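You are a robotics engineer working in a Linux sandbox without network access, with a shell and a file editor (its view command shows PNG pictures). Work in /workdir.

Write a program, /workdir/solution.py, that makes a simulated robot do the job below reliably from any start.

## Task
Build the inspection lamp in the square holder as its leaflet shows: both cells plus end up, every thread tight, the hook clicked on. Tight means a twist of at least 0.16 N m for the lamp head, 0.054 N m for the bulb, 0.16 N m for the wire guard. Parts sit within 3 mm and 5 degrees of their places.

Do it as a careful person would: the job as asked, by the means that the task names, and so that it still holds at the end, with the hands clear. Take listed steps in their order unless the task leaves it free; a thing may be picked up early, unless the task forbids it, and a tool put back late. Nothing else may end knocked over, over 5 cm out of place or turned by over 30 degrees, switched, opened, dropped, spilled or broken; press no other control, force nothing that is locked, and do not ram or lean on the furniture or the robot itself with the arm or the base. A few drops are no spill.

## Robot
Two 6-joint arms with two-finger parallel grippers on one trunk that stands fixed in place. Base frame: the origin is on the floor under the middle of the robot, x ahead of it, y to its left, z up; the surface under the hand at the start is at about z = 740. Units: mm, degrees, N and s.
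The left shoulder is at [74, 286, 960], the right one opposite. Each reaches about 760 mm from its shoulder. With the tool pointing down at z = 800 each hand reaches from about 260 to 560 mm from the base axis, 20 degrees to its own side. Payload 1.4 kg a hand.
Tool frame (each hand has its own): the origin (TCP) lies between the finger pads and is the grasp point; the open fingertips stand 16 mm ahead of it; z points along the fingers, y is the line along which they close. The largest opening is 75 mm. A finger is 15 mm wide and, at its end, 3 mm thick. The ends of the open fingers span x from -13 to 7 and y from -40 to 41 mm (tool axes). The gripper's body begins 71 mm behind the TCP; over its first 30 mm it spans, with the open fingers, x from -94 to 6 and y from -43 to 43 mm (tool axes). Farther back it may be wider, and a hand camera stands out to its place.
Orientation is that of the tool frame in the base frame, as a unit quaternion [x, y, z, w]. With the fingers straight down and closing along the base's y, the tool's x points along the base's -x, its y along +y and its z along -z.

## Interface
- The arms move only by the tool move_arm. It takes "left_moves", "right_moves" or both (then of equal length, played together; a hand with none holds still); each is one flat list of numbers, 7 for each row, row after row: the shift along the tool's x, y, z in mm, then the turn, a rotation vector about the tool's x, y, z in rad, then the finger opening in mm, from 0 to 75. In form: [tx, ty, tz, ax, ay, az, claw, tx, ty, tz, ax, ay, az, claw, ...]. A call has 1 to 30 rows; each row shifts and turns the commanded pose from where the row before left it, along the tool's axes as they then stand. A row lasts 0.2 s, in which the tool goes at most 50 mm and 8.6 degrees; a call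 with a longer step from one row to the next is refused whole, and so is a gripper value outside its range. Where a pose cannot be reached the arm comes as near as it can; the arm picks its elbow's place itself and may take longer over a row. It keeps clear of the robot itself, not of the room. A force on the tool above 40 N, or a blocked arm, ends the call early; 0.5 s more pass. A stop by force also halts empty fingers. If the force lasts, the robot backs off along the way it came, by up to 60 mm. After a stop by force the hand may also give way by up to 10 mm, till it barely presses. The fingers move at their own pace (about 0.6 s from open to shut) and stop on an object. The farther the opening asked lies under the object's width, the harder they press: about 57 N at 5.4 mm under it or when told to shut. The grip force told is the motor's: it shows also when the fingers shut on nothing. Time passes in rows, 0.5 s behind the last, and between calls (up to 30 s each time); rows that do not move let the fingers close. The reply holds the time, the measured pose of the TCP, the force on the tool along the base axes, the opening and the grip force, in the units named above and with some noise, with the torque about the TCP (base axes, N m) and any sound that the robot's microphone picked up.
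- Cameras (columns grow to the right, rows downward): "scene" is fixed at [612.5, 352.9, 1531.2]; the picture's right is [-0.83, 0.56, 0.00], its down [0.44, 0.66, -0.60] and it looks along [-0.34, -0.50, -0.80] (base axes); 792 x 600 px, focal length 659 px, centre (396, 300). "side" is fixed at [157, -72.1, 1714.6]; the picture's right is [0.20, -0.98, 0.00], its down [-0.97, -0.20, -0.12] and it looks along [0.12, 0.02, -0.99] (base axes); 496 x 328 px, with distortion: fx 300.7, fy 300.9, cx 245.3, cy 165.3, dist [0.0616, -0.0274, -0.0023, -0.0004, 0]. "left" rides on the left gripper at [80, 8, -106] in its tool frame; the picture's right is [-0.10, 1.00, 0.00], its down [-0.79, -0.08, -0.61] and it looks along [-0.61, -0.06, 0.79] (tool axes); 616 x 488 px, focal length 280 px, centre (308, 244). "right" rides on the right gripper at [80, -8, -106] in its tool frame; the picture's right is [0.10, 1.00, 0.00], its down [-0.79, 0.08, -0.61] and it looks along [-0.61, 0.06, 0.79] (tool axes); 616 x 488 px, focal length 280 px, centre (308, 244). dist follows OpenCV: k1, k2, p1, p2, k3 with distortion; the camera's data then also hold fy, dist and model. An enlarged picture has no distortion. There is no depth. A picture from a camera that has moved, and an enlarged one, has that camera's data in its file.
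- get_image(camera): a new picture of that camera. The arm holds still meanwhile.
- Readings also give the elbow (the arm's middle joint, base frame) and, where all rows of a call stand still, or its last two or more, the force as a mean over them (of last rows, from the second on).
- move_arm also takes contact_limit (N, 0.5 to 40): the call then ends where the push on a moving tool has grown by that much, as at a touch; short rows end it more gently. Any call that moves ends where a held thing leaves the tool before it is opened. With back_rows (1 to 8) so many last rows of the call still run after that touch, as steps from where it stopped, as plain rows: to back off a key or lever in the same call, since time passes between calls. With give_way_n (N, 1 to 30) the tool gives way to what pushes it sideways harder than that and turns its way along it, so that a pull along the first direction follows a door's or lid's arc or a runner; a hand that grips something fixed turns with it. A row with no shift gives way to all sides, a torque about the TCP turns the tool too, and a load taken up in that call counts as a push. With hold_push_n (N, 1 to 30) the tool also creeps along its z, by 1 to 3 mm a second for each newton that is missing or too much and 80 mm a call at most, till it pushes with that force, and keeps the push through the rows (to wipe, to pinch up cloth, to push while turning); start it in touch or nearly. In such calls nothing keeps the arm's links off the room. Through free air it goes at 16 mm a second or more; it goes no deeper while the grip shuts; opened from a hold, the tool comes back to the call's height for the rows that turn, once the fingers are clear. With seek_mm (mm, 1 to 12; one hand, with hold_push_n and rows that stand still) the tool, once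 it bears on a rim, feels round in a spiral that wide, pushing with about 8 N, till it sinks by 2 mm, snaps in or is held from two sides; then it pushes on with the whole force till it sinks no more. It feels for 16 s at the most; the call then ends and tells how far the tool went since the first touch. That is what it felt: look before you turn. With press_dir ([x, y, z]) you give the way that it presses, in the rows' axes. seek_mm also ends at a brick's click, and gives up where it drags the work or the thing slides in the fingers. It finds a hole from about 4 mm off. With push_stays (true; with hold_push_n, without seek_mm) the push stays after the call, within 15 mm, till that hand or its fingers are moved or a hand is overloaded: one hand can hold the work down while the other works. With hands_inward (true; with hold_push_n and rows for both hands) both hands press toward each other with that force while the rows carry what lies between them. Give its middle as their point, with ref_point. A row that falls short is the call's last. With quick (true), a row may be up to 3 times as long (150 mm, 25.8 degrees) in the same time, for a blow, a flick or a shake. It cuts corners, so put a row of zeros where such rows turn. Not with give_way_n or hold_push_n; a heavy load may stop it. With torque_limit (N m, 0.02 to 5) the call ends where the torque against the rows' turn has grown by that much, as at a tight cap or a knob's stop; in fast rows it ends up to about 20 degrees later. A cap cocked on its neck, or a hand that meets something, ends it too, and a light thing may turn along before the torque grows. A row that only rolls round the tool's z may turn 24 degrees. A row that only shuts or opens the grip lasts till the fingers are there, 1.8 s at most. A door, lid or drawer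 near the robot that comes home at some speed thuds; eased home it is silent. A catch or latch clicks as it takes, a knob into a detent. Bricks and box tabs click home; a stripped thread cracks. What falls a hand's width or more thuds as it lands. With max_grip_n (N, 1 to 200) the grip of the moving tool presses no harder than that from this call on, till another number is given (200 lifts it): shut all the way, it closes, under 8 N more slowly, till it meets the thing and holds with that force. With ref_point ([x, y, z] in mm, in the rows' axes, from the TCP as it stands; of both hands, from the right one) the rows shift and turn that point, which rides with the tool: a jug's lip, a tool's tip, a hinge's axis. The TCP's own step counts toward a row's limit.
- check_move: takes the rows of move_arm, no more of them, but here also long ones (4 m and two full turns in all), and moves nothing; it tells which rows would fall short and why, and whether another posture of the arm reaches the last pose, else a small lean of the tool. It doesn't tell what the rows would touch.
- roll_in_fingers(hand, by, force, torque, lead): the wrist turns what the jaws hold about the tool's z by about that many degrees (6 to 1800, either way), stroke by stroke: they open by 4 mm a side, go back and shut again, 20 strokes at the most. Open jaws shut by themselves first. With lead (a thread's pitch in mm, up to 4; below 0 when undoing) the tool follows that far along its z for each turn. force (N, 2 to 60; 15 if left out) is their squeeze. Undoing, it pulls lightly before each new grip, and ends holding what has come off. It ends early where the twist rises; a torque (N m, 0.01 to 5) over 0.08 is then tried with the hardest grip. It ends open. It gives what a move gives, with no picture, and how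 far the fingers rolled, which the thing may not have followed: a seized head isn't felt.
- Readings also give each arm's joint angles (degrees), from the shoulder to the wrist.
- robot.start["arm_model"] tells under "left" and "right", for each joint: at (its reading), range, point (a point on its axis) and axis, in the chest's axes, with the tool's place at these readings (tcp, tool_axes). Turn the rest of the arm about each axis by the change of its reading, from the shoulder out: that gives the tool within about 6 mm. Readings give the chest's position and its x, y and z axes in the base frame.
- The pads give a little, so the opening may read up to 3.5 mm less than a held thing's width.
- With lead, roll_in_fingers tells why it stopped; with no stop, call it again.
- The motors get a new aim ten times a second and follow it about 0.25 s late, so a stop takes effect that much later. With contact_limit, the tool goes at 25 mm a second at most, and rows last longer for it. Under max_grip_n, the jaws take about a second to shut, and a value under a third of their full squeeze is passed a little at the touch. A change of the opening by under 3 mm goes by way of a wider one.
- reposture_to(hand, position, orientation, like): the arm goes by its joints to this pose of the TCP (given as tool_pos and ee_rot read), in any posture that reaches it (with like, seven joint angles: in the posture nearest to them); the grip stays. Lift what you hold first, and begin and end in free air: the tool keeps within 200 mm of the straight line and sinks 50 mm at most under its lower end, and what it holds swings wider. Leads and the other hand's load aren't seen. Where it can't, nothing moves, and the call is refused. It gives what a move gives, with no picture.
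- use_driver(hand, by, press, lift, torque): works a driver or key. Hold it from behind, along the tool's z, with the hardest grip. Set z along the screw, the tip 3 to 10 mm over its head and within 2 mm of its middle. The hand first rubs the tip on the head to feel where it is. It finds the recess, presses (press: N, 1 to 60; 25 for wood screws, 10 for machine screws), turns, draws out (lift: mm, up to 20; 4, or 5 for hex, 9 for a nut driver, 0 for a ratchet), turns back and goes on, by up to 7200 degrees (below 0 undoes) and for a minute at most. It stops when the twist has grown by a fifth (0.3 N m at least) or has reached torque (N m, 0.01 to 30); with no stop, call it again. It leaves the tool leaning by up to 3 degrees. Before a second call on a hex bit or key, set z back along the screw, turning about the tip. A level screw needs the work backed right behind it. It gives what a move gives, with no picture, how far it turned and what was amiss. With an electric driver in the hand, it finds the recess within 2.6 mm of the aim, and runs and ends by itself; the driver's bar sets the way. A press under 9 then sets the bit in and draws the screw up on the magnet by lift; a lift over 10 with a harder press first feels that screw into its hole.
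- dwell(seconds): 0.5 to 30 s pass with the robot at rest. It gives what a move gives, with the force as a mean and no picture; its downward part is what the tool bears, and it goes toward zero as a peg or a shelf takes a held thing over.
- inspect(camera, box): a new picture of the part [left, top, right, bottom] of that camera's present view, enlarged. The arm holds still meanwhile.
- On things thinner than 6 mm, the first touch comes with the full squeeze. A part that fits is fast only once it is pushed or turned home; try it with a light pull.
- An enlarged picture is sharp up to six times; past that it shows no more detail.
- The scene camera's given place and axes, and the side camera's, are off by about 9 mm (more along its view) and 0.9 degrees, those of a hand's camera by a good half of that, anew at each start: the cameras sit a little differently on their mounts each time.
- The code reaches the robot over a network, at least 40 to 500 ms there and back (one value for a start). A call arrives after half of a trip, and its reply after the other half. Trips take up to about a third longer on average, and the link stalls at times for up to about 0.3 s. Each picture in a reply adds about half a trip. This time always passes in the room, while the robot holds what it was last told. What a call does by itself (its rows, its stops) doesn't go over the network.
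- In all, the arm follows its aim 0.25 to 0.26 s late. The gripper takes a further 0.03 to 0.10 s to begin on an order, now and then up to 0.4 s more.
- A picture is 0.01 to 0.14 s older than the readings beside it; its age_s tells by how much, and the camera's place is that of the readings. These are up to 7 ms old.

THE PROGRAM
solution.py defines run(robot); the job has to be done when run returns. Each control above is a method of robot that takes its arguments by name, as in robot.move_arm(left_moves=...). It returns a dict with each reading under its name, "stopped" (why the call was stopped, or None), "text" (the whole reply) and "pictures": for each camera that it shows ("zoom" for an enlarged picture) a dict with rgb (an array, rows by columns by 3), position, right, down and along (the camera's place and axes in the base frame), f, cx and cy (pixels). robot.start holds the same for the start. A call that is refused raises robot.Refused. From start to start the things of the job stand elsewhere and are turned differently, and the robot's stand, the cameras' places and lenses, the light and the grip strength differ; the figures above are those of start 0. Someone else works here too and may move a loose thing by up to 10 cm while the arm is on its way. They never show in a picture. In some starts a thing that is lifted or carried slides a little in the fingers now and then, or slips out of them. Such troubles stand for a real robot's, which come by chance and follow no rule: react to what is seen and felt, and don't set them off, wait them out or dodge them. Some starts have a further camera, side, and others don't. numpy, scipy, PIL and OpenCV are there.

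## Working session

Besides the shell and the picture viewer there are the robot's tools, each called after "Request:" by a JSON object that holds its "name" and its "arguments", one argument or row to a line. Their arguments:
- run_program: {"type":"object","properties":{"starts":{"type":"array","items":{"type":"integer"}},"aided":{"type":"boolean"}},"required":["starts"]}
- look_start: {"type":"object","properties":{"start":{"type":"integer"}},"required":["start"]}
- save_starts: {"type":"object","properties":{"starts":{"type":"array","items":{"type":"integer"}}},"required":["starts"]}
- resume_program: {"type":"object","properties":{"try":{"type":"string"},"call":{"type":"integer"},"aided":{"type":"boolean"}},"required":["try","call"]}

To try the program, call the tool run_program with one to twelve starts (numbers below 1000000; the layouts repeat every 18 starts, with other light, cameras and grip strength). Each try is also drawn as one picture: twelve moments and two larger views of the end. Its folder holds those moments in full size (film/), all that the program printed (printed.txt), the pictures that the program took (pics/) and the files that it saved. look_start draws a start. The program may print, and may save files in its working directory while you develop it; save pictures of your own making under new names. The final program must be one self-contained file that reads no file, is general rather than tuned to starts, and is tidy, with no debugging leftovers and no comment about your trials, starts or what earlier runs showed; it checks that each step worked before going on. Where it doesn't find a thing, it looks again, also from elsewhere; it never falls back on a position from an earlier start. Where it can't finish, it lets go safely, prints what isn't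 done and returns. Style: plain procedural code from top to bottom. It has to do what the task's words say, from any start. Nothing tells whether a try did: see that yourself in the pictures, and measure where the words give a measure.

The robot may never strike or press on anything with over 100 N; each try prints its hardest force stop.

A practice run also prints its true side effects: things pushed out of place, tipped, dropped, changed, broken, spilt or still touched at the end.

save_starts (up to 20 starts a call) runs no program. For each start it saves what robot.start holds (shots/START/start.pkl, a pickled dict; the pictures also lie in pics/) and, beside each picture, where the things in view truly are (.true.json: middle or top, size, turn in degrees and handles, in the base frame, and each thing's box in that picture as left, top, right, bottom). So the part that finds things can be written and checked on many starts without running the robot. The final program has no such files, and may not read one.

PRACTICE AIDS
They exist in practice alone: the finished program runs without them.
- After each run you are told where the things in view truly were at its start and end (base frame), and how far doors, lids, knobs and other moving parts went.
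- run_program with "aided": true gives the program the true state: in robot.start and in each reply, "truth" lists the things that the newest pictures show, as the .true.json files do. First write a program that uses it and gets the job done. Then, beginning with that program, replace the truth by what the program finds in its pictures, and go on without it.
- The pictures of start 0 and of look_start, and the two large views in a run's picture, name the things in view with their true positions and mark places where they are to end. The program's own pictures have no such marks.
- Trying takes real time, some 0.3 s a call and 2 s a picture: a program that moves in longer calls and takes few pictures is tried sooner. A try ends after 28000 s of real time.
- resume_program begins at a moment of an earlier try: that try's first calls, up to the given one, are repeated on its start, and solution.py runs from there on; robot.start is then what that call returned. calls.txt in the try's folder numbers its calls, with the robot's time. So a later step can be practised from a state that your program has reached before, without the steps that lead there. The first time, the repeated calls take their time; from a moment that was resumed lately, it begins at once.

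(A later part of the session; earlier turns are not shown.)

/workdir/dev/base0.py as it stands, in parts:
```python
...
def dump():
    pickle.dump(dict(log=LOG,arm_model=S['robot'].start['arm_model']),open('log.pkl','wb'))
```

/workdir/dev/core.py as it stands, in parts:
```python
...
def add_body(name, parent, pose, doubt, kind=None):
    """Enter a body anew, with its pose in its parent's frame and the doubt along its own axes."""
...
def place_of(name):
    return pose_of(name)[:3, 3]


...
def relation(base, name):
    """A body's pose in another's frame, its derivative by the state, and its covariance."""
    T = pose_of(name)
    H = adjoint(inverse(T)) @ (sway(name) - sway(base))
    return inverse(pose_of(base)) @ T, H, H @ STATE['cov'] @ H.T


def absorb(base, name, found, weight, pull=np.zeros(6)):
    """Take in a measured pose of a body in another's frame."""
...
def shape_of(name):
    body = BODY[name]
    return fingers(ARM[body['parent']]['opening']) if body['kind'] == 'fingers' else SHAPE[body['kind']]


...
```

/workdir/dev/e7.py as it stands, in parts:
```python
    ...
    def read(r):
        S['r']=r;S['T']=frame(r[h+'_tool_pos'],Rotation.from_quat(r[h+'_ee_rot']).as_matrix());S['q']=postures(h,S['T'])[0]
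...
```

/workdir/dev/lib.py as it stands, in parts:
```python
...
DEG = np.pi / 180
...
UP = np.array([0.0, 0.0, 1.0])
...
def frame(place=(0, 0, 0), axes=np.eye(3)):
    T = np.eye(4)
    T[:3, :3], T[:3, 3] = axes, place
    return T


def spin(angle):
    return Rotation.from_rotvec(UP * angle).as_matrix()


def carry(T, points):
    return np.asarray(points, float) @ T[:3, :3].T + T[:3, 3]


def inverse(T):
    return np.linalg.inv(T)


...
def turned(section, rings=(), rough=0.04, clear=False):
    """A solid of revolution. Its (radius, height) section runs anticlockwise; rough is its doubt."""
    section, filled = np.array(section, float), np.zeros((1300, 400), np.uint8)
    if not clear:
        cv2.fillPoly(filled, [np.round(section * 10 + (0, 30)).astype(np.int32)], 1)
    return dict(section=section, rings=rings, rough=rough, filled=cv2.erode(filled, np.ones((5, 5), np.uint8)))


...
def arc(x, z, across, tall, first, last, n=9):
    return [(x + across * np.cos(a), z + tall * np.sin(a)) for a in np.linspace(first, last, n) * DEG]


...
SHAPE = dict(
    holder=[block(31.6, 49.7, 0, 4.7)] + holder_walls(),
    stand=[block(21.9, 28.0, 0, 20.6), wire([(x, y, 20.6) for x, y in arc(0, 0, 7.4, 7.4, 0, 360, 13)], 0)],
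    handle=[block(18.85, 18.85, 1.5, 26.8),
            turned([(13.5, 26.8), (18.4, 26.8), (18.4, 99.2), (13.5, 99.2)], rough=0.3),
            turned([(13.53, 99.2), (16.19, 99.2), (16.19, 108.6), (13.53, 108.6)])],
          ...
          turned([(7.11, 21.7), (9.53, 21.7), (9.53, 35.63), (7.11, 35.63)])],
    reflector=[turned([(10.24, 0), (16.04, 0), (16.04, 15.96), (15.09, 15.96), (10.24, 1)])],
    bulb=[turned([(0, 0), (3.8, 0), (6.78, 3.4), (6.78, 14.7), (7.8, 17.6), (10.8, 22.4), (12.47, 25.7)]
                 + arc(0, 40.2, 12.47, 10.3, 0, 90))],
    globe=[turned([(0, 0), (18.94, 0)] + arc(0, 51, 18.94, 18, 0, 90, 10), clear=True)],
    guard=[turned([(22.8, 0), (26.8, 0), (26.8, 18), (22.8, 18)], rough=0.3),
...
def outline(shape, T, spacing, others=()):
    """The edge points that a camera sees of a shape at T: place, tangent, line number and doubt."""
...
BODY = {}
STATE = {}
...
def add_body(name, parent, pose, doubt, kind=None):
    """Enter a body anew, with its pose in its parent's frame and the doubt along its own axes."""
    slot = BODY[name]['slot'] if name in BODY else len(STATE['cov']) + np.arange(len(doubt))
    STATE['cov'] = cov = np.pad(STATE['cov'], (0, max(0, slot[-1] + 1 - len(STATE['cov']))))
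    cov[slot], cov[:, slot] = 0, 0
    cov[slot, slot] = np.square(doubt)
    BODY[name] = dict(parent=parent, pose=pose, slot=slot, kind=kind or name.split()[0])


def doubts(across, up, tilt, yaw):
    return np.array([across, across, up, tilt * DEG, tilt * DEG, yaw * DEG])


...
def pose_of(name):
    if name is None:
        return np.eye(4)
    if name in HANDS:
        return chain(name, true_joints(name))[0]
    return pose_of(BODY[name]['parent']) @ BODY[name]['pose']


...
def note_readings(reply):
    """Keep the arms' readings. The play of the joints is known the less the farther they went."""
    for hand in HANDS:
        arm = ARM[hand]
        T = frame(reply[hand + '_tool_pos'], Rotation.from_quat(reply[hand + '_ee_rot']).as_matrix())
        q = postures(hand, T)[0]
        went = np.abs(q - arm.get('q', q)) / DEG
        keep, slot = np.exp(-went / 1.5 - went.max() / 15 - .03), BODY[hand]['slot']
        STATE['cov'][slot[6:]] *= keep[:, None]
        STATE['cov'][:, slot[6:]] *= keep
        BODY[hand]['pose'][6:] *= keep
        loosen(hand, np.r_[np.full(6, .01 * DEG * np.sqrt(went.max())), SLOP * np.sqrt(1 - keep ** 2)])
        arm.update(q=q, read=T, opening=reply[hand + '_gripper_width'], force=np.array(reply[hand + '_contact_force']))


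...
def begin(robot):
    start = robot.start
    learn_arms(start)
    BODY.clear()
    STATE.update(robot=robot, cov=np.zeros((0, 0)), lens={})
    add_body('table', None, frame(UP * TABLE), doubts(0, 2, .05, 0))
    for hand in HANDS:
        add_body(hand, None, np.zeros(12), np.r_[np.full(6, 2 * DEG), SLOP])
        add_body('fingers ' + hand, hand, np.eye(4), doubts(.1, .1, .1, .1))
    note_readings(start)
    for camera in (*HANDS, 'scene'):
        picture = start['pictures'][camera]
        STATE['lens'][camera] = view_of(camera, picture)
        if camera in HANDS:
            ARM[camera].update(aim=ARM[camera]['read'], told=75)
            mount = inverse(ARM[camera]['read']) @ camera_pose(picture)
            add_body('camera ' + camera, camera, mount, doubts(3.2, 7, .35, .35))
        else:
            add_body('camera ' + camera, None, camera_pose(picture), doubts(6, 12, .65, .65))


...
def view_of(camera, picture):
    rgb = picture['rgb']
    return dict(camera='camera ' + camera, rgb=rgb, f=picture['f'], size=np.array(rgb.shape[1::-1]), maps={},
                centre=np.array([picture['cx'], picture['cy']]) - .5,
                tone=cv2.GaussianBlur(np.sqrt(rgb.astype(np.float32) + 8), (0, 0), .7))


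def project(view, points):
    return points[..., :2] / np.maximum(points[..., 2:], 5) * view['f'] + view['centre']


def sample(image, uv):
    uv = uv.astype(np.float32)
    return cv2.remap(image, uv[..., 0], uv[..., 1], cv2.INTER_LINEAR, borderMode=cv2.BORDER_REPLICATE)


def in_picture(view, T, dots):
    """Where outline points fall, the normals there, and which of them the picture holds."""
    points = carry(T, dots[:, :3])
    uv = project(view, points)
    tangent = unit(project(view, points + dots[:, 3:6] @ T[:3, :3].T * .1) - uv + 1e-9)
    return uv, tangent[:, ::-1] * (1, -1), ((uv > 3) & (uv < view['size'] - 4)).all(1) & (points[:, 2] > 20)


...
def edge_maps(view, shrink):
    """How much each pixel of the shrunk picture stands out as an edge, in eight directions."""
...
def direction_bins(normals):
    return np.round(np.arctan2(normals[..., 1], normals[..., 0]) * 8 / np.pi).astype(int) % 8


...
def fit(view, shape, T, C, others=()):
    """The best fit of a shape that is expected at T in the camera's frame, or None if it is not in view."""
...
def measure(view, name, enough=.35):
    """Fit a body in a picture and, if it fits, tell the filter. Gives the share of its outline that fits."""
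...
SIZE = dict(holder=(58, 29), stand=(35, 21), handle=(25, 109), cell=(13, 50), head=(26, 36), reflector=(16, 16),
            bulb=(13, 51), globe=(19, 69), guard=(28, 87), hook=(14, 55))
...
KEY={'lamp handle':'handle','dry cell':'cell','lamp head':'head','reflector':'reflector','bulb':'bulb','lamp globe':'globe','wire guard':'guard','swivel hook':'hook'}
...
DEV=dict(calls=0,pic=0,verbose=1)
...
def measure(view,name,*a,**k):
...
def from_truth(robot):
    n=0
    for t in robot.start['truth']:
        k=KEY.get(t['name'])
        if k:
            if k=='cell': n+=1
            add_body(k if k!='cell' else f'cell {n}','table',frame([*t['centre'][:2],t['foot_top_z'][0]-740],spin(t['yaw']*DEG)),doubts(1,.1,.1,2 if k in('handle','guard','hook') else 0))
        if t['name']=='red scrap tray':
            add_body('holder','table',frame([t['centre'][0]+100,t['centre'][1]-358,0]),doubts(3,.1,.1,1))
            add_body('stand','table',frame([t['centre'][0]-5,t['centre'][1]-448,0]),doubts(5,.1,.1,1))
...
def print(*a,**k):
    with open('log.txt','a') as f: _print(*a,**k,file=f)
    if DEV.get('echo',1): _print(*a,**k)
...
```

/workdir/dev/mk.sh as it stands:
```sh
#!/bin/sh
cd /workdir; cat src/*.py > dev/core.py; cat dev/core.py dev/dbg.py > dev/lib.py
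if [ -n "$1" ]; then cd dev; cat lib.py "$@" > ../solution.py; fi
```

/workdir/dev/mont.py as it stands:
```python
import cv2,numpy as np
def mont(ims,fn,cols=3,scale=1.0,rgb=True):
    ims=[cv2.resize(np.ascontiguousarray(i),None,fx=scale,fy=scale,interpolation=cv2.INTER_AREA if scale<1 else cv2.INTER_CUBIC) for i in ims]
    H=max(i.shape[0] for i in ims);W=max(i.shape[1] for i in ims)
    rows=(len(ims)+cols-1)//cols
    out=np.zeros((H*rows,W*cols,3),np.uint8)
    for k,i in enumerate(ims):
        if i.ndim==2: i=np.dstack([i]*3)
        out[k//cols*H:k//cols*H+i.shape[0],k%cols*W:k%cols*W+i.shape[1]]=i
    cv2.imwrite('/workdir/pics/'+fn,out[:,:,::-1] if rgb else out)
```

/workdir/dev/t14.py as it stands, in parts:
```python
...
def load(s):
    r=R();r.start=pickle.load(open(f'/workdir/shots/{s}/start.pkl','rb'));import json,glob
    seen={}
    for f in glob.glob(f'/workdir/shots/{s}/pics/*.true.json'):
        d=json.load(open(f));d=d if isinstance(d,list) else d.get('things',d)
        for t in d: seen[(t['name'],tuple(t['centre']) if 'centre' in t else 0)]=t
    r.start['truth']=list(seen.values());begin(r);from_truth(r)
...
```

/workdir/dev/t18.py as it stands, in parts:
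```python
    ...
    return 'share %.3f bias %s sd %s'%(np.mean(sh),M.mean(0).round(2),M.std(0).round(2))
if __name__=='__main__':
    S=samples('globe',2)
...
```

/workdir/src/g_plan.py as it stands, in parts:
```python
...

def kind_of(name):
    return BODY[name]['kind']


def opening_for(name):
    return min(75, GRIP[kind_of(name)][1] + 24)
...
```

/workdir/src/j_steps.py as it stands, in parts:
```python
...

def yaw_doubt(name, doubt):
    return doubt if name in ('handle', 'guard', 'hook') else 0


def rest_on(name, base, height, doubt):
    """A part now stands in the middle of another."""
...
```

```bash
cd /workdir; python3 - <<'E'
import re
p='src/c_shapes.py';s=open(p).read()
s=s.replace("reflector=[turned([(10.24, 0), (16.04, 0), (16.04, 15.96), (15.09, 15.96), (10.24, 1)])]","reflector=[turned([(10.24, 0), (16.16, 0), (16.16, 16), (15.2, 16), (10.24, 1)])]")
s=s.replace("globe=[turned([(0, 0), (18.94, 0)] + arc(0, 51, 18.94, 18, 0, 90, 10), clear=True)]","globe=[turned([(0, 0), (19.22, 0)] + arc(0, 53, 19.22, 15, 0, 90, 10), clear=True)]")
open(p,'w').write(s)
p='src/d_filter.py';s=open(p).read()
s=s.replace("""    slot = BODY[name]['slot'] if name in BODY else len(STATE['cov']) + np.arange(len(doubt))
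""","""    slot = STATE['slots'].setdefault(name, len(STATE['cov']) + np.arange(len(doubt)))
""").replace("cov=np.zeros((0, 0)), lens={})","cov=np.zeros((0, 0)), slots={}, lens={})").replace(".01 * DEG * np.sqrt(went.max())",".03 * DEG * np.sqrt(went.max())")
open(p,'w').write(s)
E
cat > src/f_search.py <<'E'


# ---------------------------------------------------------------- searching the table

# The turn after which a thing looks the same again, in degrees; round things are left out.
PERIOD = dict(holder=180, stand=180, handle=90, guard=60, hook=360)


def attitudes(kind):
    """The ways in which a thing may stand at the origin."""
    return [frame(axes=spin(yaw * DEG)) for yaw in range(0, PERIOD.get(kind, 1), 45 if kind == 'hook' else 20)]


def best_in_tile(view, eye, kind, attitude, middle, half):
    """Slide an outline over a square of the table. Gives the best score and the pose for it."""
    T = eye @ frame(middle) @ attitude
    per_mm = view['f'] / np.linalg.norm(T[:3, 3])
    shrink = int(np.clip(round(per_mm * .9), 1, 4))
    dots = outline(SHAPE[kind], T, 2.5)
    dots = dots[::1 + len(dots) // 90]
    steps = np.arange(-half, half, shrink / per_mm)
    shifts = np.stack(np.meshgrid(steps, steps, 0), -1).reshape(-1, 3)
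    seen = carry(T, dots[:, :3]).astype(np.float32) + (shifts @ eye[:3, :3].T).astype(np.float32)[:, None]
    maps = edge_maps(view, shrink)
    u, v = np.moveaxis(((project(view, seen) + .5) / shrink).astype(int), -1, 0)
    inside = (u >= 0) & (v >= 0) & (u < maps.shape[2]) & (v < maps.shape[1])
    score = (maps[direction_bins(in_picture(view, T, dots)[1]), v * inside, u * inside] * inside).mean(1)
    return score.max(), frame(middle + shifts[score.argmax()]) @ attitude
E
cd dev; ./mk.sh; cat > t19.py <<'E'
from lib import *
DEV['save']=0;DEV['verbose']=0
W=sys.stdout.write
class R: pass
def replay(s):
    st,rec=pickle.load(open(f'/workdir/runs/018_start{s}/rec.pkl','rb'));r=R();r.start=st;begin(r);truth={}
    for e in [('pic',0,0,0,0,0,st['truth'])]+rec:
        if e[0]=='pic':
            for t in e[6] or []:
                if t['name'] in KEY: truth[(KEY[t['name']],*t['centre'][:2])]=t['yaw']
                if t['name']=='red scrap tray': truth[('holder',t['centre'][0]+100,t['centre'][1]-358)]=0;truth[('stand',t['centre'][0]-5,t['centre'][1]-448)]=0
    DEV['T']=truth
    for e in rec:
        if e[0]=='read': note_readings(e[1])
        else:
            _,cam,tag,png,f,c,_=e
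            v=view_of(cam,dict(rgb=cv2.imdecode(png,1),f=f,cx=c[0]+.5,cy=c[1]+.5))
            if tag=='fingers': measure(v,'fingers '+cam)
            else: yield cam,tag,v
def is_true(kind,p,tol=40): return any(k[0]==kind and np.hypot(k[1]-p[0],k[2]-p[1])<tol for k in DEV['T'])
if __name__=='__main__':
  out=[]
  for s in map(int,sys.argv[1:]):
    t0=time.time()
    for cam,tag,v in replay(s):
        if cam!='scene': break
        if tag=='whole': continue
        eye=inverse(pose_of(v['camera']))
        for kind in SHAPE:
          for dx in(-65,65):
            for dy in(-65,65):
              sc,T=max((best_in_tile(v,eye,kind,A,np.array([tag[0]+dx,tag[1]+dy,740.]),70) for A in attitudes(kind)),key=lambda x:x[0])
              if sc<.06: continue
              U=eye@T;sight=inverse(U)[:3,3];C=np.diag(doubts(1.5,.3,.7,12 if kind in PERIOD else 0)**2);C[:3,:3]+=np.outer(sight,sight)*.015**2
              f=fit(v,SHAPE[kind],U,C)
              if f is None: continue
              P=inverse(eye)@f['pose'];k=np.array([0,.25,.5,.75,1])*SIZE[kind][1]
              col=sample(v['rgb'].astype(np.float32),project(v,carry(f['pose'],np.outer(k,UP)))[None])[0]
              mat=np.median(sample(v['rgb'].astype(np.float32),project(v,carry(f['pose'],[(x,y,0) for x,y in arc(0,0,70,70,0,350,36)]))[None])[0],0)
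              out.append((s,kind,sc,f['share'],f['odd'],is_true(kind,T[:3,3]),T[:2,3],col,mat))
    W(f'{s} {time.time()-t0:.0f}s\n')
  pickle.dump(out,open('det_%s.pkl'%sys.argv[1],'wb'))
E
export OMP_NUM_THREADS=1 OPENBLAS_NUM_THREADS=1; python3 t19.py 18 20 21 22 24 25 & python3 t19.py 26 27 29 30 32 33; wait
cat > t20.py <<'E'
import pickle,numpy as np
np.set_printoptions(precision=2,suppress=True,linewidth=220)
o=pickle.load(open('det_18.pkl','rb'))+pickle.load(open('det_26.pkl','rb'))
for kind in dict.fromkeys(x[1] for x in o):
    best={}
    for x in o:
        if x[1]==kind and x[5]:
            key=(x[0],)+((round(x[6][0]/60),round(x[6][1]/60)) if kind=='cell' else ())
            if key not in best or x[3]>best[key][3]: best[key]=x
    F=sorted([x for x in o if x[1]==kind and not x[5]],key=lambda x:-x[3])
    print(kind,'TRUE',' '.join('%d/%d'%(x[2]*100,x[3]*100) for x in sorted(best.values(),key=lambda x:x[3])[:12]),'| FALSE',len(F),' '.join('%d/%d'%(x[2]*100,x[3]*100) for x in F[:6]))
E
python3 t20.py
```

```text
Still running in the background as job /tmp/bash_jobs.1000/e9a88982a3f0 (pid 4819).
```

```bash
cat /tmp/bash_jobs.1000/e9a88982a3f0/stdout; tail -5 /tmp/bash_jobs.1000/e9a88982a3f0/stderr
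```

```text
18 106s
20 105s
21 155s
22 123s
24 124s
25 111s
26 128s
27 140s
29 110s
30 118s
32 132s
33 136s
holder TRUE 9/12 15/28 35/72 34/74 37/74 34/75 38/78 38/80 37/81 38/82 | FALSE 257 14/42 17/39 13/35 16/35 14/34 17/34
stand TRUE 13/22 43/85 46/90 47/90 47/93 49/94 50/95 48/96 47/96 47/97 47/97 | FALSE 264 23/64 23/64 27/63 25/60 23/58 27/58
handle TRUE 9/18 16/54 30/73 33/77 38/79 36/80 39/80 38/85 42/88 34/88 | FALSE 257 43/80 21/51 20/44 16/44 20/41 16/39
cell TRUE 11/18 15/28 24/41 22/46 34/66 35/66 33/67 36/67 40/68 41/68 39/69 41/69 | FALSE 242 46/89 29/59 24/59 27/58 20/57 23/55
head TRUE 31/78 33/84 36/84 17/85 39/87 39/89 40/90 32/90 38/92 | FALSE 249 33/91 37/91 21/62 22/54 20/54 20/45
reflector TRUE 13/13 24/64 41/65 41/66 44/72 40/75 46/78 44/82 29/83 | FALSE 261 44/56 30/55 37/53 38/53 43/53 39/50
bulb TRUE 18/25 22/66 37/79 46/84 41/84 44/85 51/90 51/92 43/94 | FALSE 266 44/88 40/73 22/71 32/70 42/69 42/69
globe TRUE 15/20 18/38 18/45 17/52 19/60 20/63 21/65 23/67 | FALSE 270 29/66 33/63 33/62 38/62 28/61 24/61
guard TRUE 28/74 23/74 23/76 29/76 24/76 31/77 24/77 27/78 25/78 | FALSE 238 14/46 16/46 11/38 12/36 13/34 13/33
hook TRUE 31/58 38/68 38/82 34/87 38/90 37/91 51/93 49/94 41/95 46/96 | FALSE 263 24/68 17/68 21/67 21/65 18/61 19/61
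```

```bash
cd /workdir/dev; cat > t20.py <<'E'
import pickle,numpy as np
np.set_printoptions(precision=2,suppress=True,linewidth=220)
o=pickle.load(open('det_18.pkl','rb'))+pickle.load(open('det_26.pkl','rb'))
print('mat',np.array([np.median([x[8] for x in o if x[0]==s and x[5] and x[3]>.6],0) for s in sorted({x[0] for x in o})]).round().astype(int).tolist())
for kind in dict.fromkeys(x[1] for x in o):
    T=[x for x in o if x[1]==kind and x[5] and x[3]>.6]
    L=np.array([np.log((x[7]+8)/(x[8]+8)) for x in T]);F=np.stack([L[...,0]-L[...,1],L[...,2]-L[...,1],L[...,1]],-1)
    print(kind,len(T),' '.join(f'{m}±{s}'.replace(' ',',').replace(',,',',').replace('0.','.') for m,s in zip(np.median(F,0),F.std(0))))
E
python3 t20.py; python3 - <<'E'
from t19 import *
from mont import mont
ims=[]
for s,want in((18,[('scene',(300,0))]),(21,[('scene',(520,0))]),(27,[('left',(520,0))]),(32,[('right',(300,0))])):
    for cam,tag,v in replay(s):
        if (cam,tag) in want: ims.append(cv2.resize(v['rgb'],(616,488)));break
mont(ims,'a.png',2,.9)
E
```

```text
numpy/_core/fromnumeric.py:3860: RuntimeWarning: Mean of empty slice.
  return _methods._mean(a, axis=axis, dtype=dtype,
numpy/_core/_methods.py:144: RuntimeWarning: invalid value encountered in scalar divide
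  ret = ret.dtype.type(ret / rcount)
Traceback (most recent call last):
  File "/workdir/dev/t20.py", line 4, in <module>
    print('mat',np.array([np.median([x[8] for x in o if x[0]==s and x[5] and x[3]>.6],0) for s in sorted({x[0] for x in o})]).round().astype(int).tolist())
                ~~~~~~~~^^^^^^^^^^^^^^^^^^^^^^^^^^^^^^^^^^^^^^^^^^^^^^^^^^^^^^^^^^^^^^^^^^^^^^^^^^^^^^^^^^^^^^^^^^^^^^^^^^^^^
ValueError: setting an array element with a sequence. The requested array has an inhomogeneous shape after 1 dimensions. The detected shape was (12,) + inhomogeneous part.
```

View /workdir/pics/a.png

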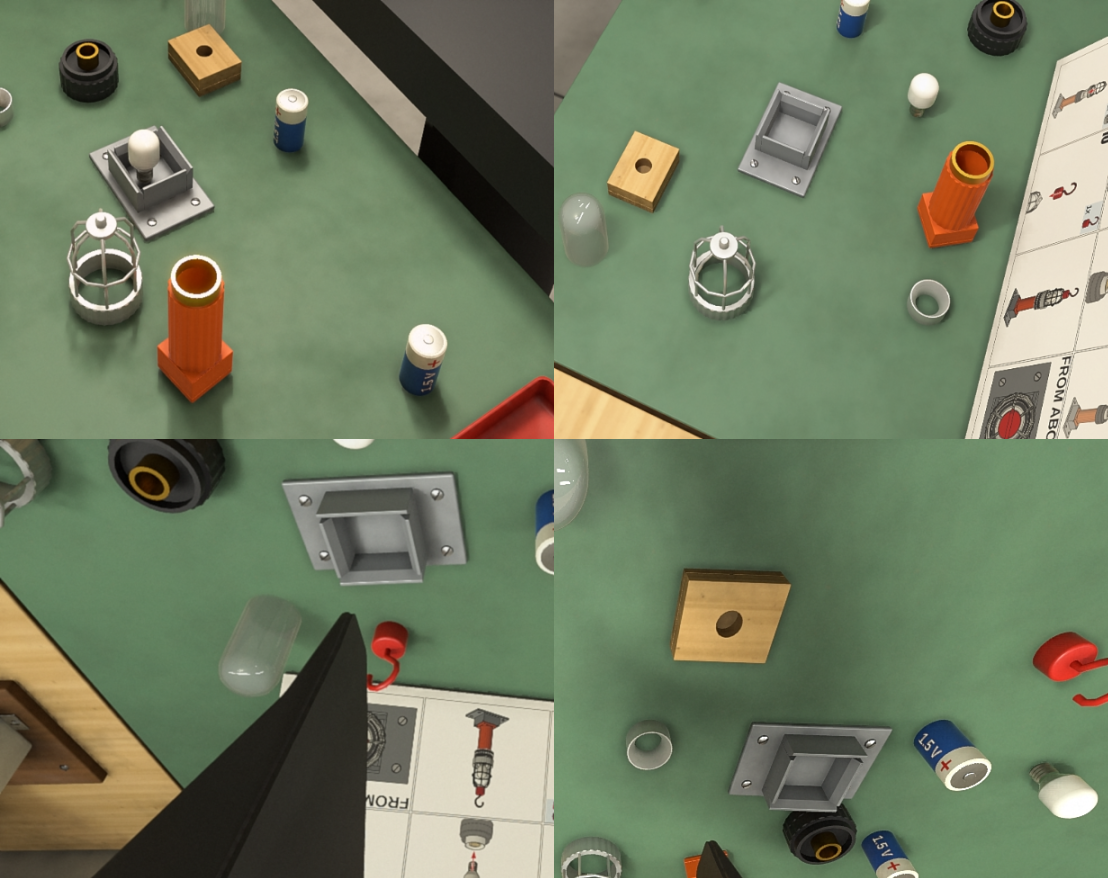

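```bash
cd /workdir/dev; sed -i '4d' t20.py; python3 t20.py 2>/dev/null | cut -c1-250; cat > t21.py <<'E'
from t19 import *
from mont import mont
PAINT = dict(mat=(0, 0, 0), glass=(.14, .13, .1), grey=(.33, .28, .1), white=(.35, .28, .6), black=(.33, .28, -1.3),
             orange=(1.3, -.5, -.6), red=(1.7, .25, -1.1), blue=(-.35, .9, -.7), wood=(.62, -.25, .1))
def paints(view):
    r,g,b=np.moveaxis(2*np.log(view['tone']),-1,0)
    f=np.dstack([r-g,b-g,g]);green=(f[...,0]<-.08)&(f[...,1]<-.15)
    f=f-np.median(f[green],0)
    d=np.array([((f-p)**2)@(1,1,.03 if k not in('white',) else .03) for k,p in PAINT.items()])
    return d.argmin(0)
COL=np.array([(0,110,0),(0,255,255),(128,128,128),(255,255,255),(0,0,0),(255,128,0),(255,0,0),(0,0,255),(200,170,100)],np.uint8)
ims=[]
for s,want in((18,[('scene',(300,0))]),(20,[('scene',(300,0))]),(27,[('left',(520,0))]),(29,[('right',(520,-230))]),(24,[('scene',(520,0))]),(33,[('left',(520,-230))])):
    for cam,tag,v in replay(s):
        if (cam,tag) in want: ims+= [cv2.resize(x,(616,488)) for x in (v['rgb'],COL[paints(v)])];break
mont(ims,'a.png',4,.55)
E
python3 t21.py
```

```text
holder 11 [.21,.2,.2,]±[.02,.04,.63] [.2,.21,.29]±[.02,.05,.31] [.2,.21,.17]±[.02,.05,.35] [.2,.2,.13]±[.02,.05,.4,] [,.19,.19,-.15]±[.02,.04,.41]
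stand 13 [,.41,-.17,.33]±[.07,.02,.02] [,.4,-.17,.32]±[.08,.03,.01] [,.42,-.17,.33]±[.09,.04,.2,] [,.47,-.17,-.75]±[.05,.12,.4,] [,.54,-.32,-1.12]±[.04,.05,.23]
handle 16 [,1.05,-.9,-.74]±[.03,.12,.25] [,1.05,-.89,-.73]±[.01,.06,.21] [,1.04,-.93,-.73]±[.02,.06,.19] [,.56,-.94,-.51]±[.23,.28,.21] [,1.24,-1.18,-1.18]±[.07,.12,.27]
cell 30 [-.27,.64,-.92]±[.19,.16,.37] [-.19,.61,-.73]±[.25,.3,.54] [.2,.05,.02]±[.27,.09,.36] [.17,.23,.5,]±[.03,.04,.11] [.17,.23,.49]±[.04,.03,.12]
head 13 [,.22,.17,-1.39]±[.01,.04,.43] [,.27,.07,-1.44]±[.11,.34,.45] [,.48,-.81,-1.5,]±[.08,.2,.44] [,.47,-.72,-.97]±[.08,.33,.76] [,.76,-1.08,-1.44]±[.07,.22,.24]
reflector 17 [,.01,.01,-.13]±[.07,.06,.17] [-.01,-.,,-.14]±[.02,.02,.1,] [-.,,.,,-.31]±[.04,.01,.25] [,.06,.03,-.55]±[.1,.04,.17] [,.19,.09,-.27]±[.06,.03,.21]
bulb 12 [,.19,-.03,-.51]±[.08,.1,.2,] [,.2,,.09,-.1,]±[.07,.05,.2,] [.21,.11,.1,]±[.07,.06,.25] [.19,.21,.51]±[.06,.08,.31] [.18,.24,.52]±[.06,.08,.34]
globe 5 [,.13,.06,-.1,]±[.04,.02,.09] [,.12,.07,-.05]±[.04,.02,.09] [.12,.08,.05]±[.03,.03,.08] [.15,.14,.17]±[.01,.01,.1,] [.19,.16,.16]±[.02,.01,.08]
guard 16 [,.07,.02,-.25]±[.08,.06,.18] [,.17,.06,-.15]±[.1,.08,.34] [,.17,.08,-.09]±[.09,.06,.19] [.2,.16,.09]±[.08,.12,.23] [.2,.23,.48]±[.04,.02,.06]
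hook 17 [,1.3,-.11,-1.48]±[.17,.08,.38] [,1.08,.13,-.76]±[.18,.03,.13] [,1.3,-.03,-1.02]±[.36,.06,.43] [,.,,.01,-.08]±[.51,.03,.36] [,1.04,.06,-.46]±[.22,.04,.13]
```

View /workdir/pics/a.png

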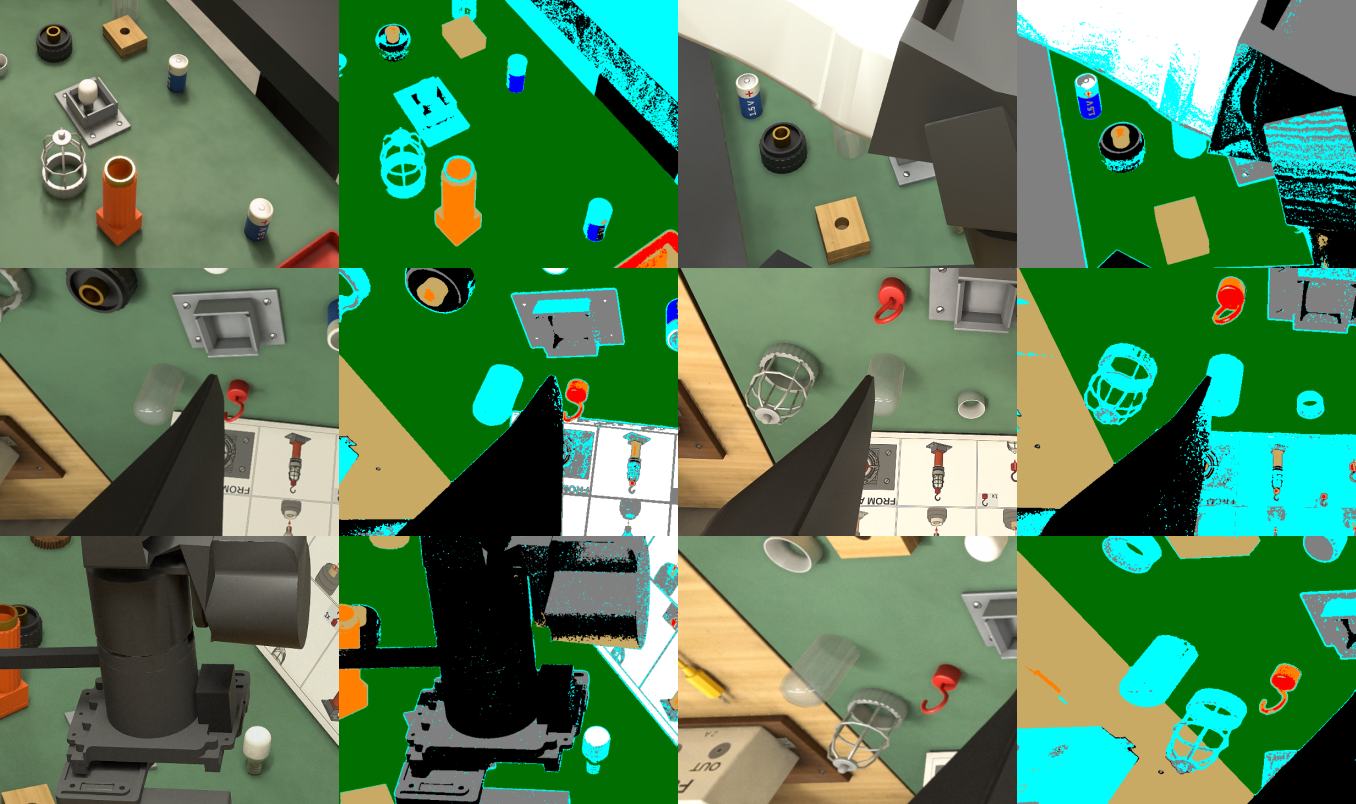

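```bash
cd /workdir; cat > src/f_search.py <<'E'


# ---------------------------------------------------------------- searching the table

# Colours as the logarithms of red to green, of blue to green and of green, each less the mat's.
PAINT = dict(mat=(0, 0, 0), plain=(.16, .13, 0), black=(.25, .2, -1.5), orange=(1.05, -.8, -.7), red=(1.25, 0, -1),
             blue=(-.25, .65, -.8), wood=(.45, -.2, .2))
# Each thing's colour, and rings (radius, height) just inside its skin on which that colour shows.
LOOKS = dict(holder=('plain', (28, 5), (22, 28)), handle=('orange', (16, 20), (15, 55), (15, 80)),
             head=('black', (22, 5), (22, 20)), stand=('wood', (19, 20)), guard=('plain', (25, 9), (8, 79)),
             cell=('blue', (10, 3), (10, 18)), hook=('red', (9, 3), (9, 14)),
             globe=('plain', (16, 3), (16, 30), (14, 58)), bulb=('plain', (4, 8), (10, 30), (9, 43)),
             reflector=('plain', (14, 4), (14, 13)))
# The turn after which a thing looks the same again, in degrees; round things are left out.
PERIOD = dict(holder=180, stand=180, handle=90, guard=60, hook=360)
PATCH = 140


def kind_of(name):
    return name.split()[0]


def yaw_doubt(name, doubt):
    return doubt if name in PERIOD else 0


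def attitudes(kind):
    """The ways in which a thing may stand at the origin."""
    return [frame(axes=spin(yaw * DEG)) for yaw in range(0, PERIOD.get(kind, 1), 45 if kind == 'hook' else 20)]


def paint_map(view):
    """The number of the nearest paint for each pixel, or 99 where a known thing or the border is."""
    red, green, blue = np.moveaxis(2 * np.log(view['tone']), -1, 0)
    colour = np.dstack([red - green, blue - green, green])
    mat = (colour[..., 0] < -.08) & (colour[..., 1] < -.1)
    paints = np.full(mat.shape, 99, np.uint8)
    if mat.mean() > .02:
        colour -= np.median(colour[mat], 0)
        paints[1:-1, 1:-1] = np.argmin([(colour[1:-1, 1:-1] - p) ** 2 @ (1, 1, .03) for p in PAINT.values()], 0)
    for name in BODY:
        if kind_of(name) in SHAPE:
            T = relation(view['camera'], name)[0]
            seen = carry(T, outline(shape_of(name), T, 4)[:, :3])
            if seen[:, 2].min() > 20:
                cv2.fillConvexPoly(paints, cv2.convexHull(project(view, seen).astype(np.int32)), 99)
    return paints


def coloured_spots(view, paints, eye, kind, attitude, middle):
    """The few places in a patch of the table where a thing's colour shows amid the mat's."""
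    steps = np.arange(-PATCH, PATCH, 3.0)
    places = middle + np.stack(np.meshgrid(steps, steps, 0), -1).reshape(-1, 3)
    (paint, *rings), seen, shares = LOOKS[kind], carry(eye, places).astype(np.float32), []
    for wanted, more in ((paint, 0), ('mat', 9)):
        probes = [(x, y, z) for r, z in rings for x, y in arc(0, 0, r + more, r + more, 0, 315, 8)]
        uv = project(view, seen[:, None] + (carry(attitude, probes) @ eye[:3, :3].T).astype(np.float32))
        shares.append(sample((paints == list(PAINT).index(wanted)).astype(np.float32), uv).mean(1))
    score = ((shares[0] + shares[1]) * (shares[0] > (.3 if kind == 'cell' else .55)) * (shares[1] > .2))
    score = cv2.blur(score.reshape(len(steps), -1), (3, 3))
    peaks = np.flatnonzero((score == cv2.dilate(score, np.ones((7, 7)))) & (score > .2))
    return places[peaks[np.argsort(-score.ravel()[peaks])[:3]]]


def best_nearby(view, eye, kind, pose):
    """Slide an outline a little over the table. Gives the best edge score and the pose for it."""
    T = eye @ pose
    per_mm = view['f'] / np.linalg.norm(T[:3, 3])
    shrink = int(np.clip(round(per_mm * .9), 1, 4))
    dots = outline(SHAPE[kind], T, 2.5)
    dots = dots[::1 + len(dots) // 120]
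    steps = np.arange(-10, 10, shrink / per_mm)
    shifts = np.stack(np.meshgrid(steps, steps, 0), -1).reshape(-1, 3)
    uv = project(view, carry(T, dots[:, :3]) + (shifts @ eye[:3, :3].T)[:, None])
    maps, (u, v) = edge_maps(view, shrink), np.moveaxis(((uv + .5) / shrink).astype(int), -1, 0)
    inside = (u >= 0) & (v >= 0) & (u < maps.shape[2]) & (v < maps.shape[1])
    score = (maps[direction_bins(in_picture(view, T, dots)[1]), v * inside, u * inside] * inside).mean(1)
    return score.max(), frame(shifts[score.argmax()]) @ pose


def search(view, name, middle):
    """Look for a thing in a patch of the table and, if it is there, enter it."""
    kind, eye, paints = kind_of(name), inverse(pose_of(view['camera'])), paint_map(view)
    tries = [best_nearby(view, eye, kind, frame(place) @ attitude) for attitude in attitudes(kind)
             for place in coloured_spots(view, paints, eye, kind, attitude, middle)]
    for score, pose in sorted(tries, key=lambda t: -t[0])[:2]:
        sight = inverse(eye @ pose)[:3, 3]
        C = np.diag(doubts(1.5, .3, .7, yaw_doubt(name, 12)) ** 2) + np.pad(np.outer(sight, sight) * .015 ** 2, (0, 3))
        found = fit(view, SHAPE[kind], eye @ pose, C) if score > .1 else None
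        DEV['cand'].append((name, score, found['share'] if found else 0, pose[:2, 3]))
        if found and found['share'] > DEV['thr']:
            add_body(name, 'table', inverse(pose_of('table')) @ pose, doubts(40, .1, .1, yaw_doubt(name, 20)))
            absorb(view['camera'], name, found['pose'], found['weight'], found['pull'])
            return
E
python3 - <<'E'
p='/workdir/src/g_plan.py';s=open(p).read()
s=s.replace("""def kind_of(name):
    return BODY[name]['kind']


""","");open(p,'w').write(s)
p='/workdir/src/j_steps.py';s=open(p).read()
s=s.replace("""def yaw_doubt(name, doubt):
    return doubt if name in ('handle', 'guard', 'hook') else 0


""","");open(p,'w').write(s)
E
cd dev; ./mk.sh; cat > t22.py <<'E'
from t19 import *
THINGS=['holder','handle','head','stand','guard','cell 1','cell 2','hook','globe','bulb','reflector']
DEV['thr']=.55
def true_d(n): return min([np.hypot(k[1]-place_of(n)[0],k[2]-place_of(n)[1]) for k in DEV['T'] if k[0]==kind_of(n)]+[999])
allc=[]
for s in map(int,sys.argv[2:]):
    t0=time.time();line=[];vp=0
    for cam,tag,v in replay(s):
        if tag=='whole':
            vp+=1
            if sys.argv[1]=='each':
                for n in THINGS: BODY.pop(n,None)
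            sh=[measure(v,n,.5) for n in THINGS if n in BODY]
            line.append('|'+cam[0]+('(%d/%d)'%(sum(x>=.5 for x in sh),len(sh)) if sh else ''));continue
        for n in THINGS:
            if n not in BODY:
                DEV['cand']=[];search(v,n,np.array([*tag,740.]))
                for c in DEV['cand']: allc.append((s,vp,kind_of(n),c[1],c[2],is_true(kind_of(n),c[3]),c[3],tag,any(k[0]==kind_of(n) for k in DEV['T'])))
                if n in BODY: line.append(n[:3]+('' if true_d(n)<40 else '!!%d'%(DEV['cand'][-1][2]*100)))
    W(f"{s} {time.time()-t0:.0f}s {' '.join(line)} MISSING {[n for n in THINGS if n not in BODY]} err {[round(true_d(n)) for n in THINGS if n in BODY]}\n")
pickle.dump(allc,open('cand_%s.pkl'%sys.argv[2],'wb'))
E
export OMP_NUM_THREADS=1 OPENBLAS_NUM_THREADS=1; python3 t22.py all 18 20 21 22 24 25 & python3 t22.py all 26 27 29 30 32 33; wait
```

```text
18 11s |s hol hea sta hoo glo ref han gua cel cel |l(8/10) |l(4/10) |r(7/10) |r(3/10) MISSING ['bulb'] err [4, 2, 3, 5, 3, 4, 4, 2, 4, 2]
20 18s |s sta hea cel |l(2/3) bul hoo glo ref cel gua |l(2/9) hol han |r(10/11) |r(4/11) MISSING [] err [7, 11, 4, 6, 10, 3, 8, 7, 6, 10, 9]
21 20s |s sta cel hoo gua han bul ref hea cel |l(8/9) |l(7/9) |r(8/9) glo hol |r(7/11) MISSING [] err [8, 12, 15, 5, 8, 12, 12, 10, 5, 12, 11]
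22 30s |s hea |l(1/1) sta ref cel cel hoo han |l(6/7) bul |r(8/8) gua |r(7/9) glo MISSING ['holder'] err [13, 15, 6, 7, 13, 11, 11, 15, 13, 9]
24 14s |s sta hoo han cel gua bul |l(4/6) hol ref hea cel glo |l(5/11) |r(10/11) |r(6/11) MISSING [] err [11, 8, 10, 9, 11, 10, 13, 8, 12, 11, 9]
25 8s |s sta gua hoo hol han cel cel bul glo ref hea |l(8/11) |l(5/11) |r(9/11) |r(5/11) MISSING [] err [5, 2, 3, 6, 3, 4, 4, 5, 2, 3, 1]
26 16s |s hoo sta cel ref hol han hea gua cel |l(8/9) |l(7/9) glo |r(7/10) |r(7/10) MISSING ['bulb'] err [15, 15, 14, 16, 16, 13, 11, 16, 16, 11]
27 25s |s cel hoo |l(2/2) gua hea sta bul cel ref glo |l(2/9) |r(7/9) han |r(3/10) hol MISSING [] err [7, 4, 5, 6, 5, 5, 4, 6, 6, 4, 4]
29 9s |s hol hea sta hoo han cel cel bul glo ref |l(10/10) gua |l(5/11) |r(8/11) |r(5/11) MISSING [] err [10, 11, 10, 10, 11, 11, 11, 10, 10, 10, 11]
30 13s |s hoo sta cel han bul gua hol ref hea cel |l(9/10) |l(8/10) |r(10/10) glo |r(8/11) MISSING [] err [2, 2, 3, 2, 2, 2, 3, 3, 3, 2, 3]
32 23s |s glo ref sta cel bul gua han cel |l(6/8) hoo hea |l(5/10) |r(8/10) |r(6/10) MISSING ['holder'] err [12, 12, 10, 12, 11, 12, 10, 10, 11, 11]
33 20s |s sta ref bul hea gua hoo han cel cel |l(8/9) glo |l(6/10) |r(9/10) |r(6/10) MISSING ['holder'] err [4, 3, 5, 5, 3, 3, 4, 4, 4, 5]
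```

```bash
cd /workdir; python3 - <<'E'
p='/workdir/src/f_search.py';s=open(p).read()
s=s.replace("holder=('plain', (28, 5), (22, 28))","holder=('plain', (28, 5), (47, 3))")
s=s.replace("""    score = ((shares[0] + shares[1]) * (shares[0] > (.3 if kind == 'cell' else .55)) * (shares[1] > .2))
""","""    score = (shares[0] + shares[1]) * (shares[0] > (.3 if kind in ('cell', 'holder') else .55)) * (shares[1] > .2)
""")
open(p,'w').write(s)
E
cd dev; ./mk.sh; export OMP_NUM_THREADS=1 OPENBLAS_NUM_THREADS=1; (python3 t22.py each 18 20 21 22 24 25 & python3 t22.py each 26 27 29 30 32 33; wait) | sed 's/MISSING.*//' | cut -c1-230; cat > t23.py <<'E'
import pickle,numpy as np
o=pickle.load(open('cand_18.pkl','rb'))+pickle.load(open('cand_26.pkl','rb'))
for kind in dict.fromkeys(x[2] for x in o):
    T=[x for x in o if x[2]==kind and x[5] and x[4]>.45];F=sorted([x for x in o if x[2]==kind and not x[5] and x[8]],key=lambda x:-x[4])
    print(kind,len(T),'share',np.percentile([x[4] for x in T],[5,25,50]).round(2),'edge',np.percentile([x[3] for x in T],[5,50]).round(2),'FALSE',' '.join('%d/%d(s%d v%d %d,%d)'%(x[3]*100,x[4]*100,x[0],x[1],*x[6]) for x in F[:4]))
E
python3 t23.py
```

```text
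26 40s |s hoo sta cel ref hol han hea gua cel |l hoo sta cel bul!!56 ref hol han hea gua |l hoo sta hol han hea gua glo cel |r hoo cel hol sta glo cel |r sta hea gua glo bul hol cel 
27 37s |s cel hoo |l gua hol hea sta bul cel cel ref hoo glo |l hoo glo |r han gua hol hea sta bul cel ref glo |r hol hoo glo 
29 31s |s hol hea sta hoo han cel cel bul glo ref |l hea hoo hol han cel cel gua glo ref bul |l glo ref bul |r hol sta hoo glo!!57 han cel bul gua ref |r cel bul glo ref 
30 39s |s hoo sta cel han bul gua hol ref hea cel |l hoo sta cel han bul gua ref cel |l hoo sta han gua hol ref hea |r hoo sta cel bul gua glo ref han hea cel |r hoo gua glo ref han hea 
32 34s |s glo ref hol sta cel bul gua han cel |l hol sta cel ref hoo bul gua hea cel |l ref gua han hea cel |r hol sta cel ref hoo bul gua hea cel |r hol cel gua glo!!55 han hea cel 
33 40s |s sta ref bul hea gua hoo han cel cel |l sta ref bul hea gua hoo glo hol cel cel |l sta!!55 gua hoo hol han cel cel |r sta bul!!55 hol hea gua hoo glo cel cel |r gua hoo glo hol han cel cel 
18 33s |s hea sta hoo glo ref hol han gua cel cel |l hea ref hol han gua cel bul!!77 |l ref han gua bul |r hea sta hol han gua bul!!63 cel ref |r han gua 
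20 39s |s sta hea cel |l bul hoo glo ref cel gua han |l gua ref han |r hol sta bul hea hoo glo ref cel gua |r hoo ref gua han 
21 40s |s sta cel hoo gua hol han bul ref hea cel |l sta cel hoo gua hol bul hea cel |l gua sta hol han bul ref hea cel |r gua glo hol sta hoo bul ref hea cel |r gua han bul ref hea cel 
22 42s |s hea |l sta ref cel cel hoo han hea |l sta bul!!78 hoo han hea |r sta gua ref cel hoo bul han hea cel |r bul!!69 hoo han glo hea cel 
24 41s |s sta hoo han cel gua bul |l ref han hea bul!!94 gua cel glo |l bul cel glo |r hol sta hoo ref han hea cel gua bul glo |r bul!!64 hea cel glo 
25 36s |s sta gua hoo hol han cel cel bul glo ref hea |l gua hol han cel bul glo hea |l han bul ref hea |r sta gua hol han cel bul glo ref |r han bul glo ref hea 
holder 38 share [0.47 0.72 0.79] edge [0.13 0.3 ] FALSE 12/37(s33 v3 588,-238) 12/36(s30 v5 551,-177) 13/34(s21 v2 456,-134) 12/34(s27 v4 368,-151)
head 40 share [0.79 0.81 0.84] edge [0.25 0.39] FALSE 36/91(s22 v1 474,224) 10/26(s24 v1 534,-116) 10/22(s24 v1 410,-113) 11/21(s27 v1 416,112)
stand 36 share [0.71 0.9  0.94] edge [0.21 0.41] FALSE 17/55(s33 v3 616,-278) 10/47(s26 v5 435,-204) 14/44(s29 v2 529,-371) 17/44(s29 v2 540,-366)
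guard 48 share [0.53 0.68 0.73] edge [0.12 0.24] FALSE 11/37(s27 v1 564,-44) 11/37(s27 v1 560,-34) 10/36(s24 v3 667,-261) 10/32(s29 v1 600,-241)
hook 37 share [0.73 0.82 0.89] edge [0.3  0.38] FALSE 16/46(s32 v1 354,351) 15/44(s32 v1 354,351) 14/41(s27 v1 270,357) 13/41(s24 v2 303,185)
globe 39 share [0.47 0.56 0.64] edge [0.14 0.2 ] FALSE 16/57(s29 v4 267,-122) 24/55(s32 v5 651,-121) 19/53(s29 v4 270,-119) 24/53(s32 v4 649,-109)
bulb 34 share [0.72 0.85 0.89] edge [0.27 0.46] FALSE 36/94(s24 v2 274,110) 40/78(s22 v3 433,175) 44/77(s18 v2 285,192) 16/69(s22 v5 391,16)
reflector 39 share [0.63 0.68 0.72] edge [0.36 0.42] FALSE 22/58(s24 v2 369,-147) 18/46(s24 v3 538,-352) 30/44(s22 v5 622,-119) 29/43(s22 v5 620,-118)
handle 41 share [0.61 0.68 0.77] edge [0.17 0.32] FALSE 
cell 70 share [0.67 0.78 0.86] edge [0.26 0.44] FALSE 
```

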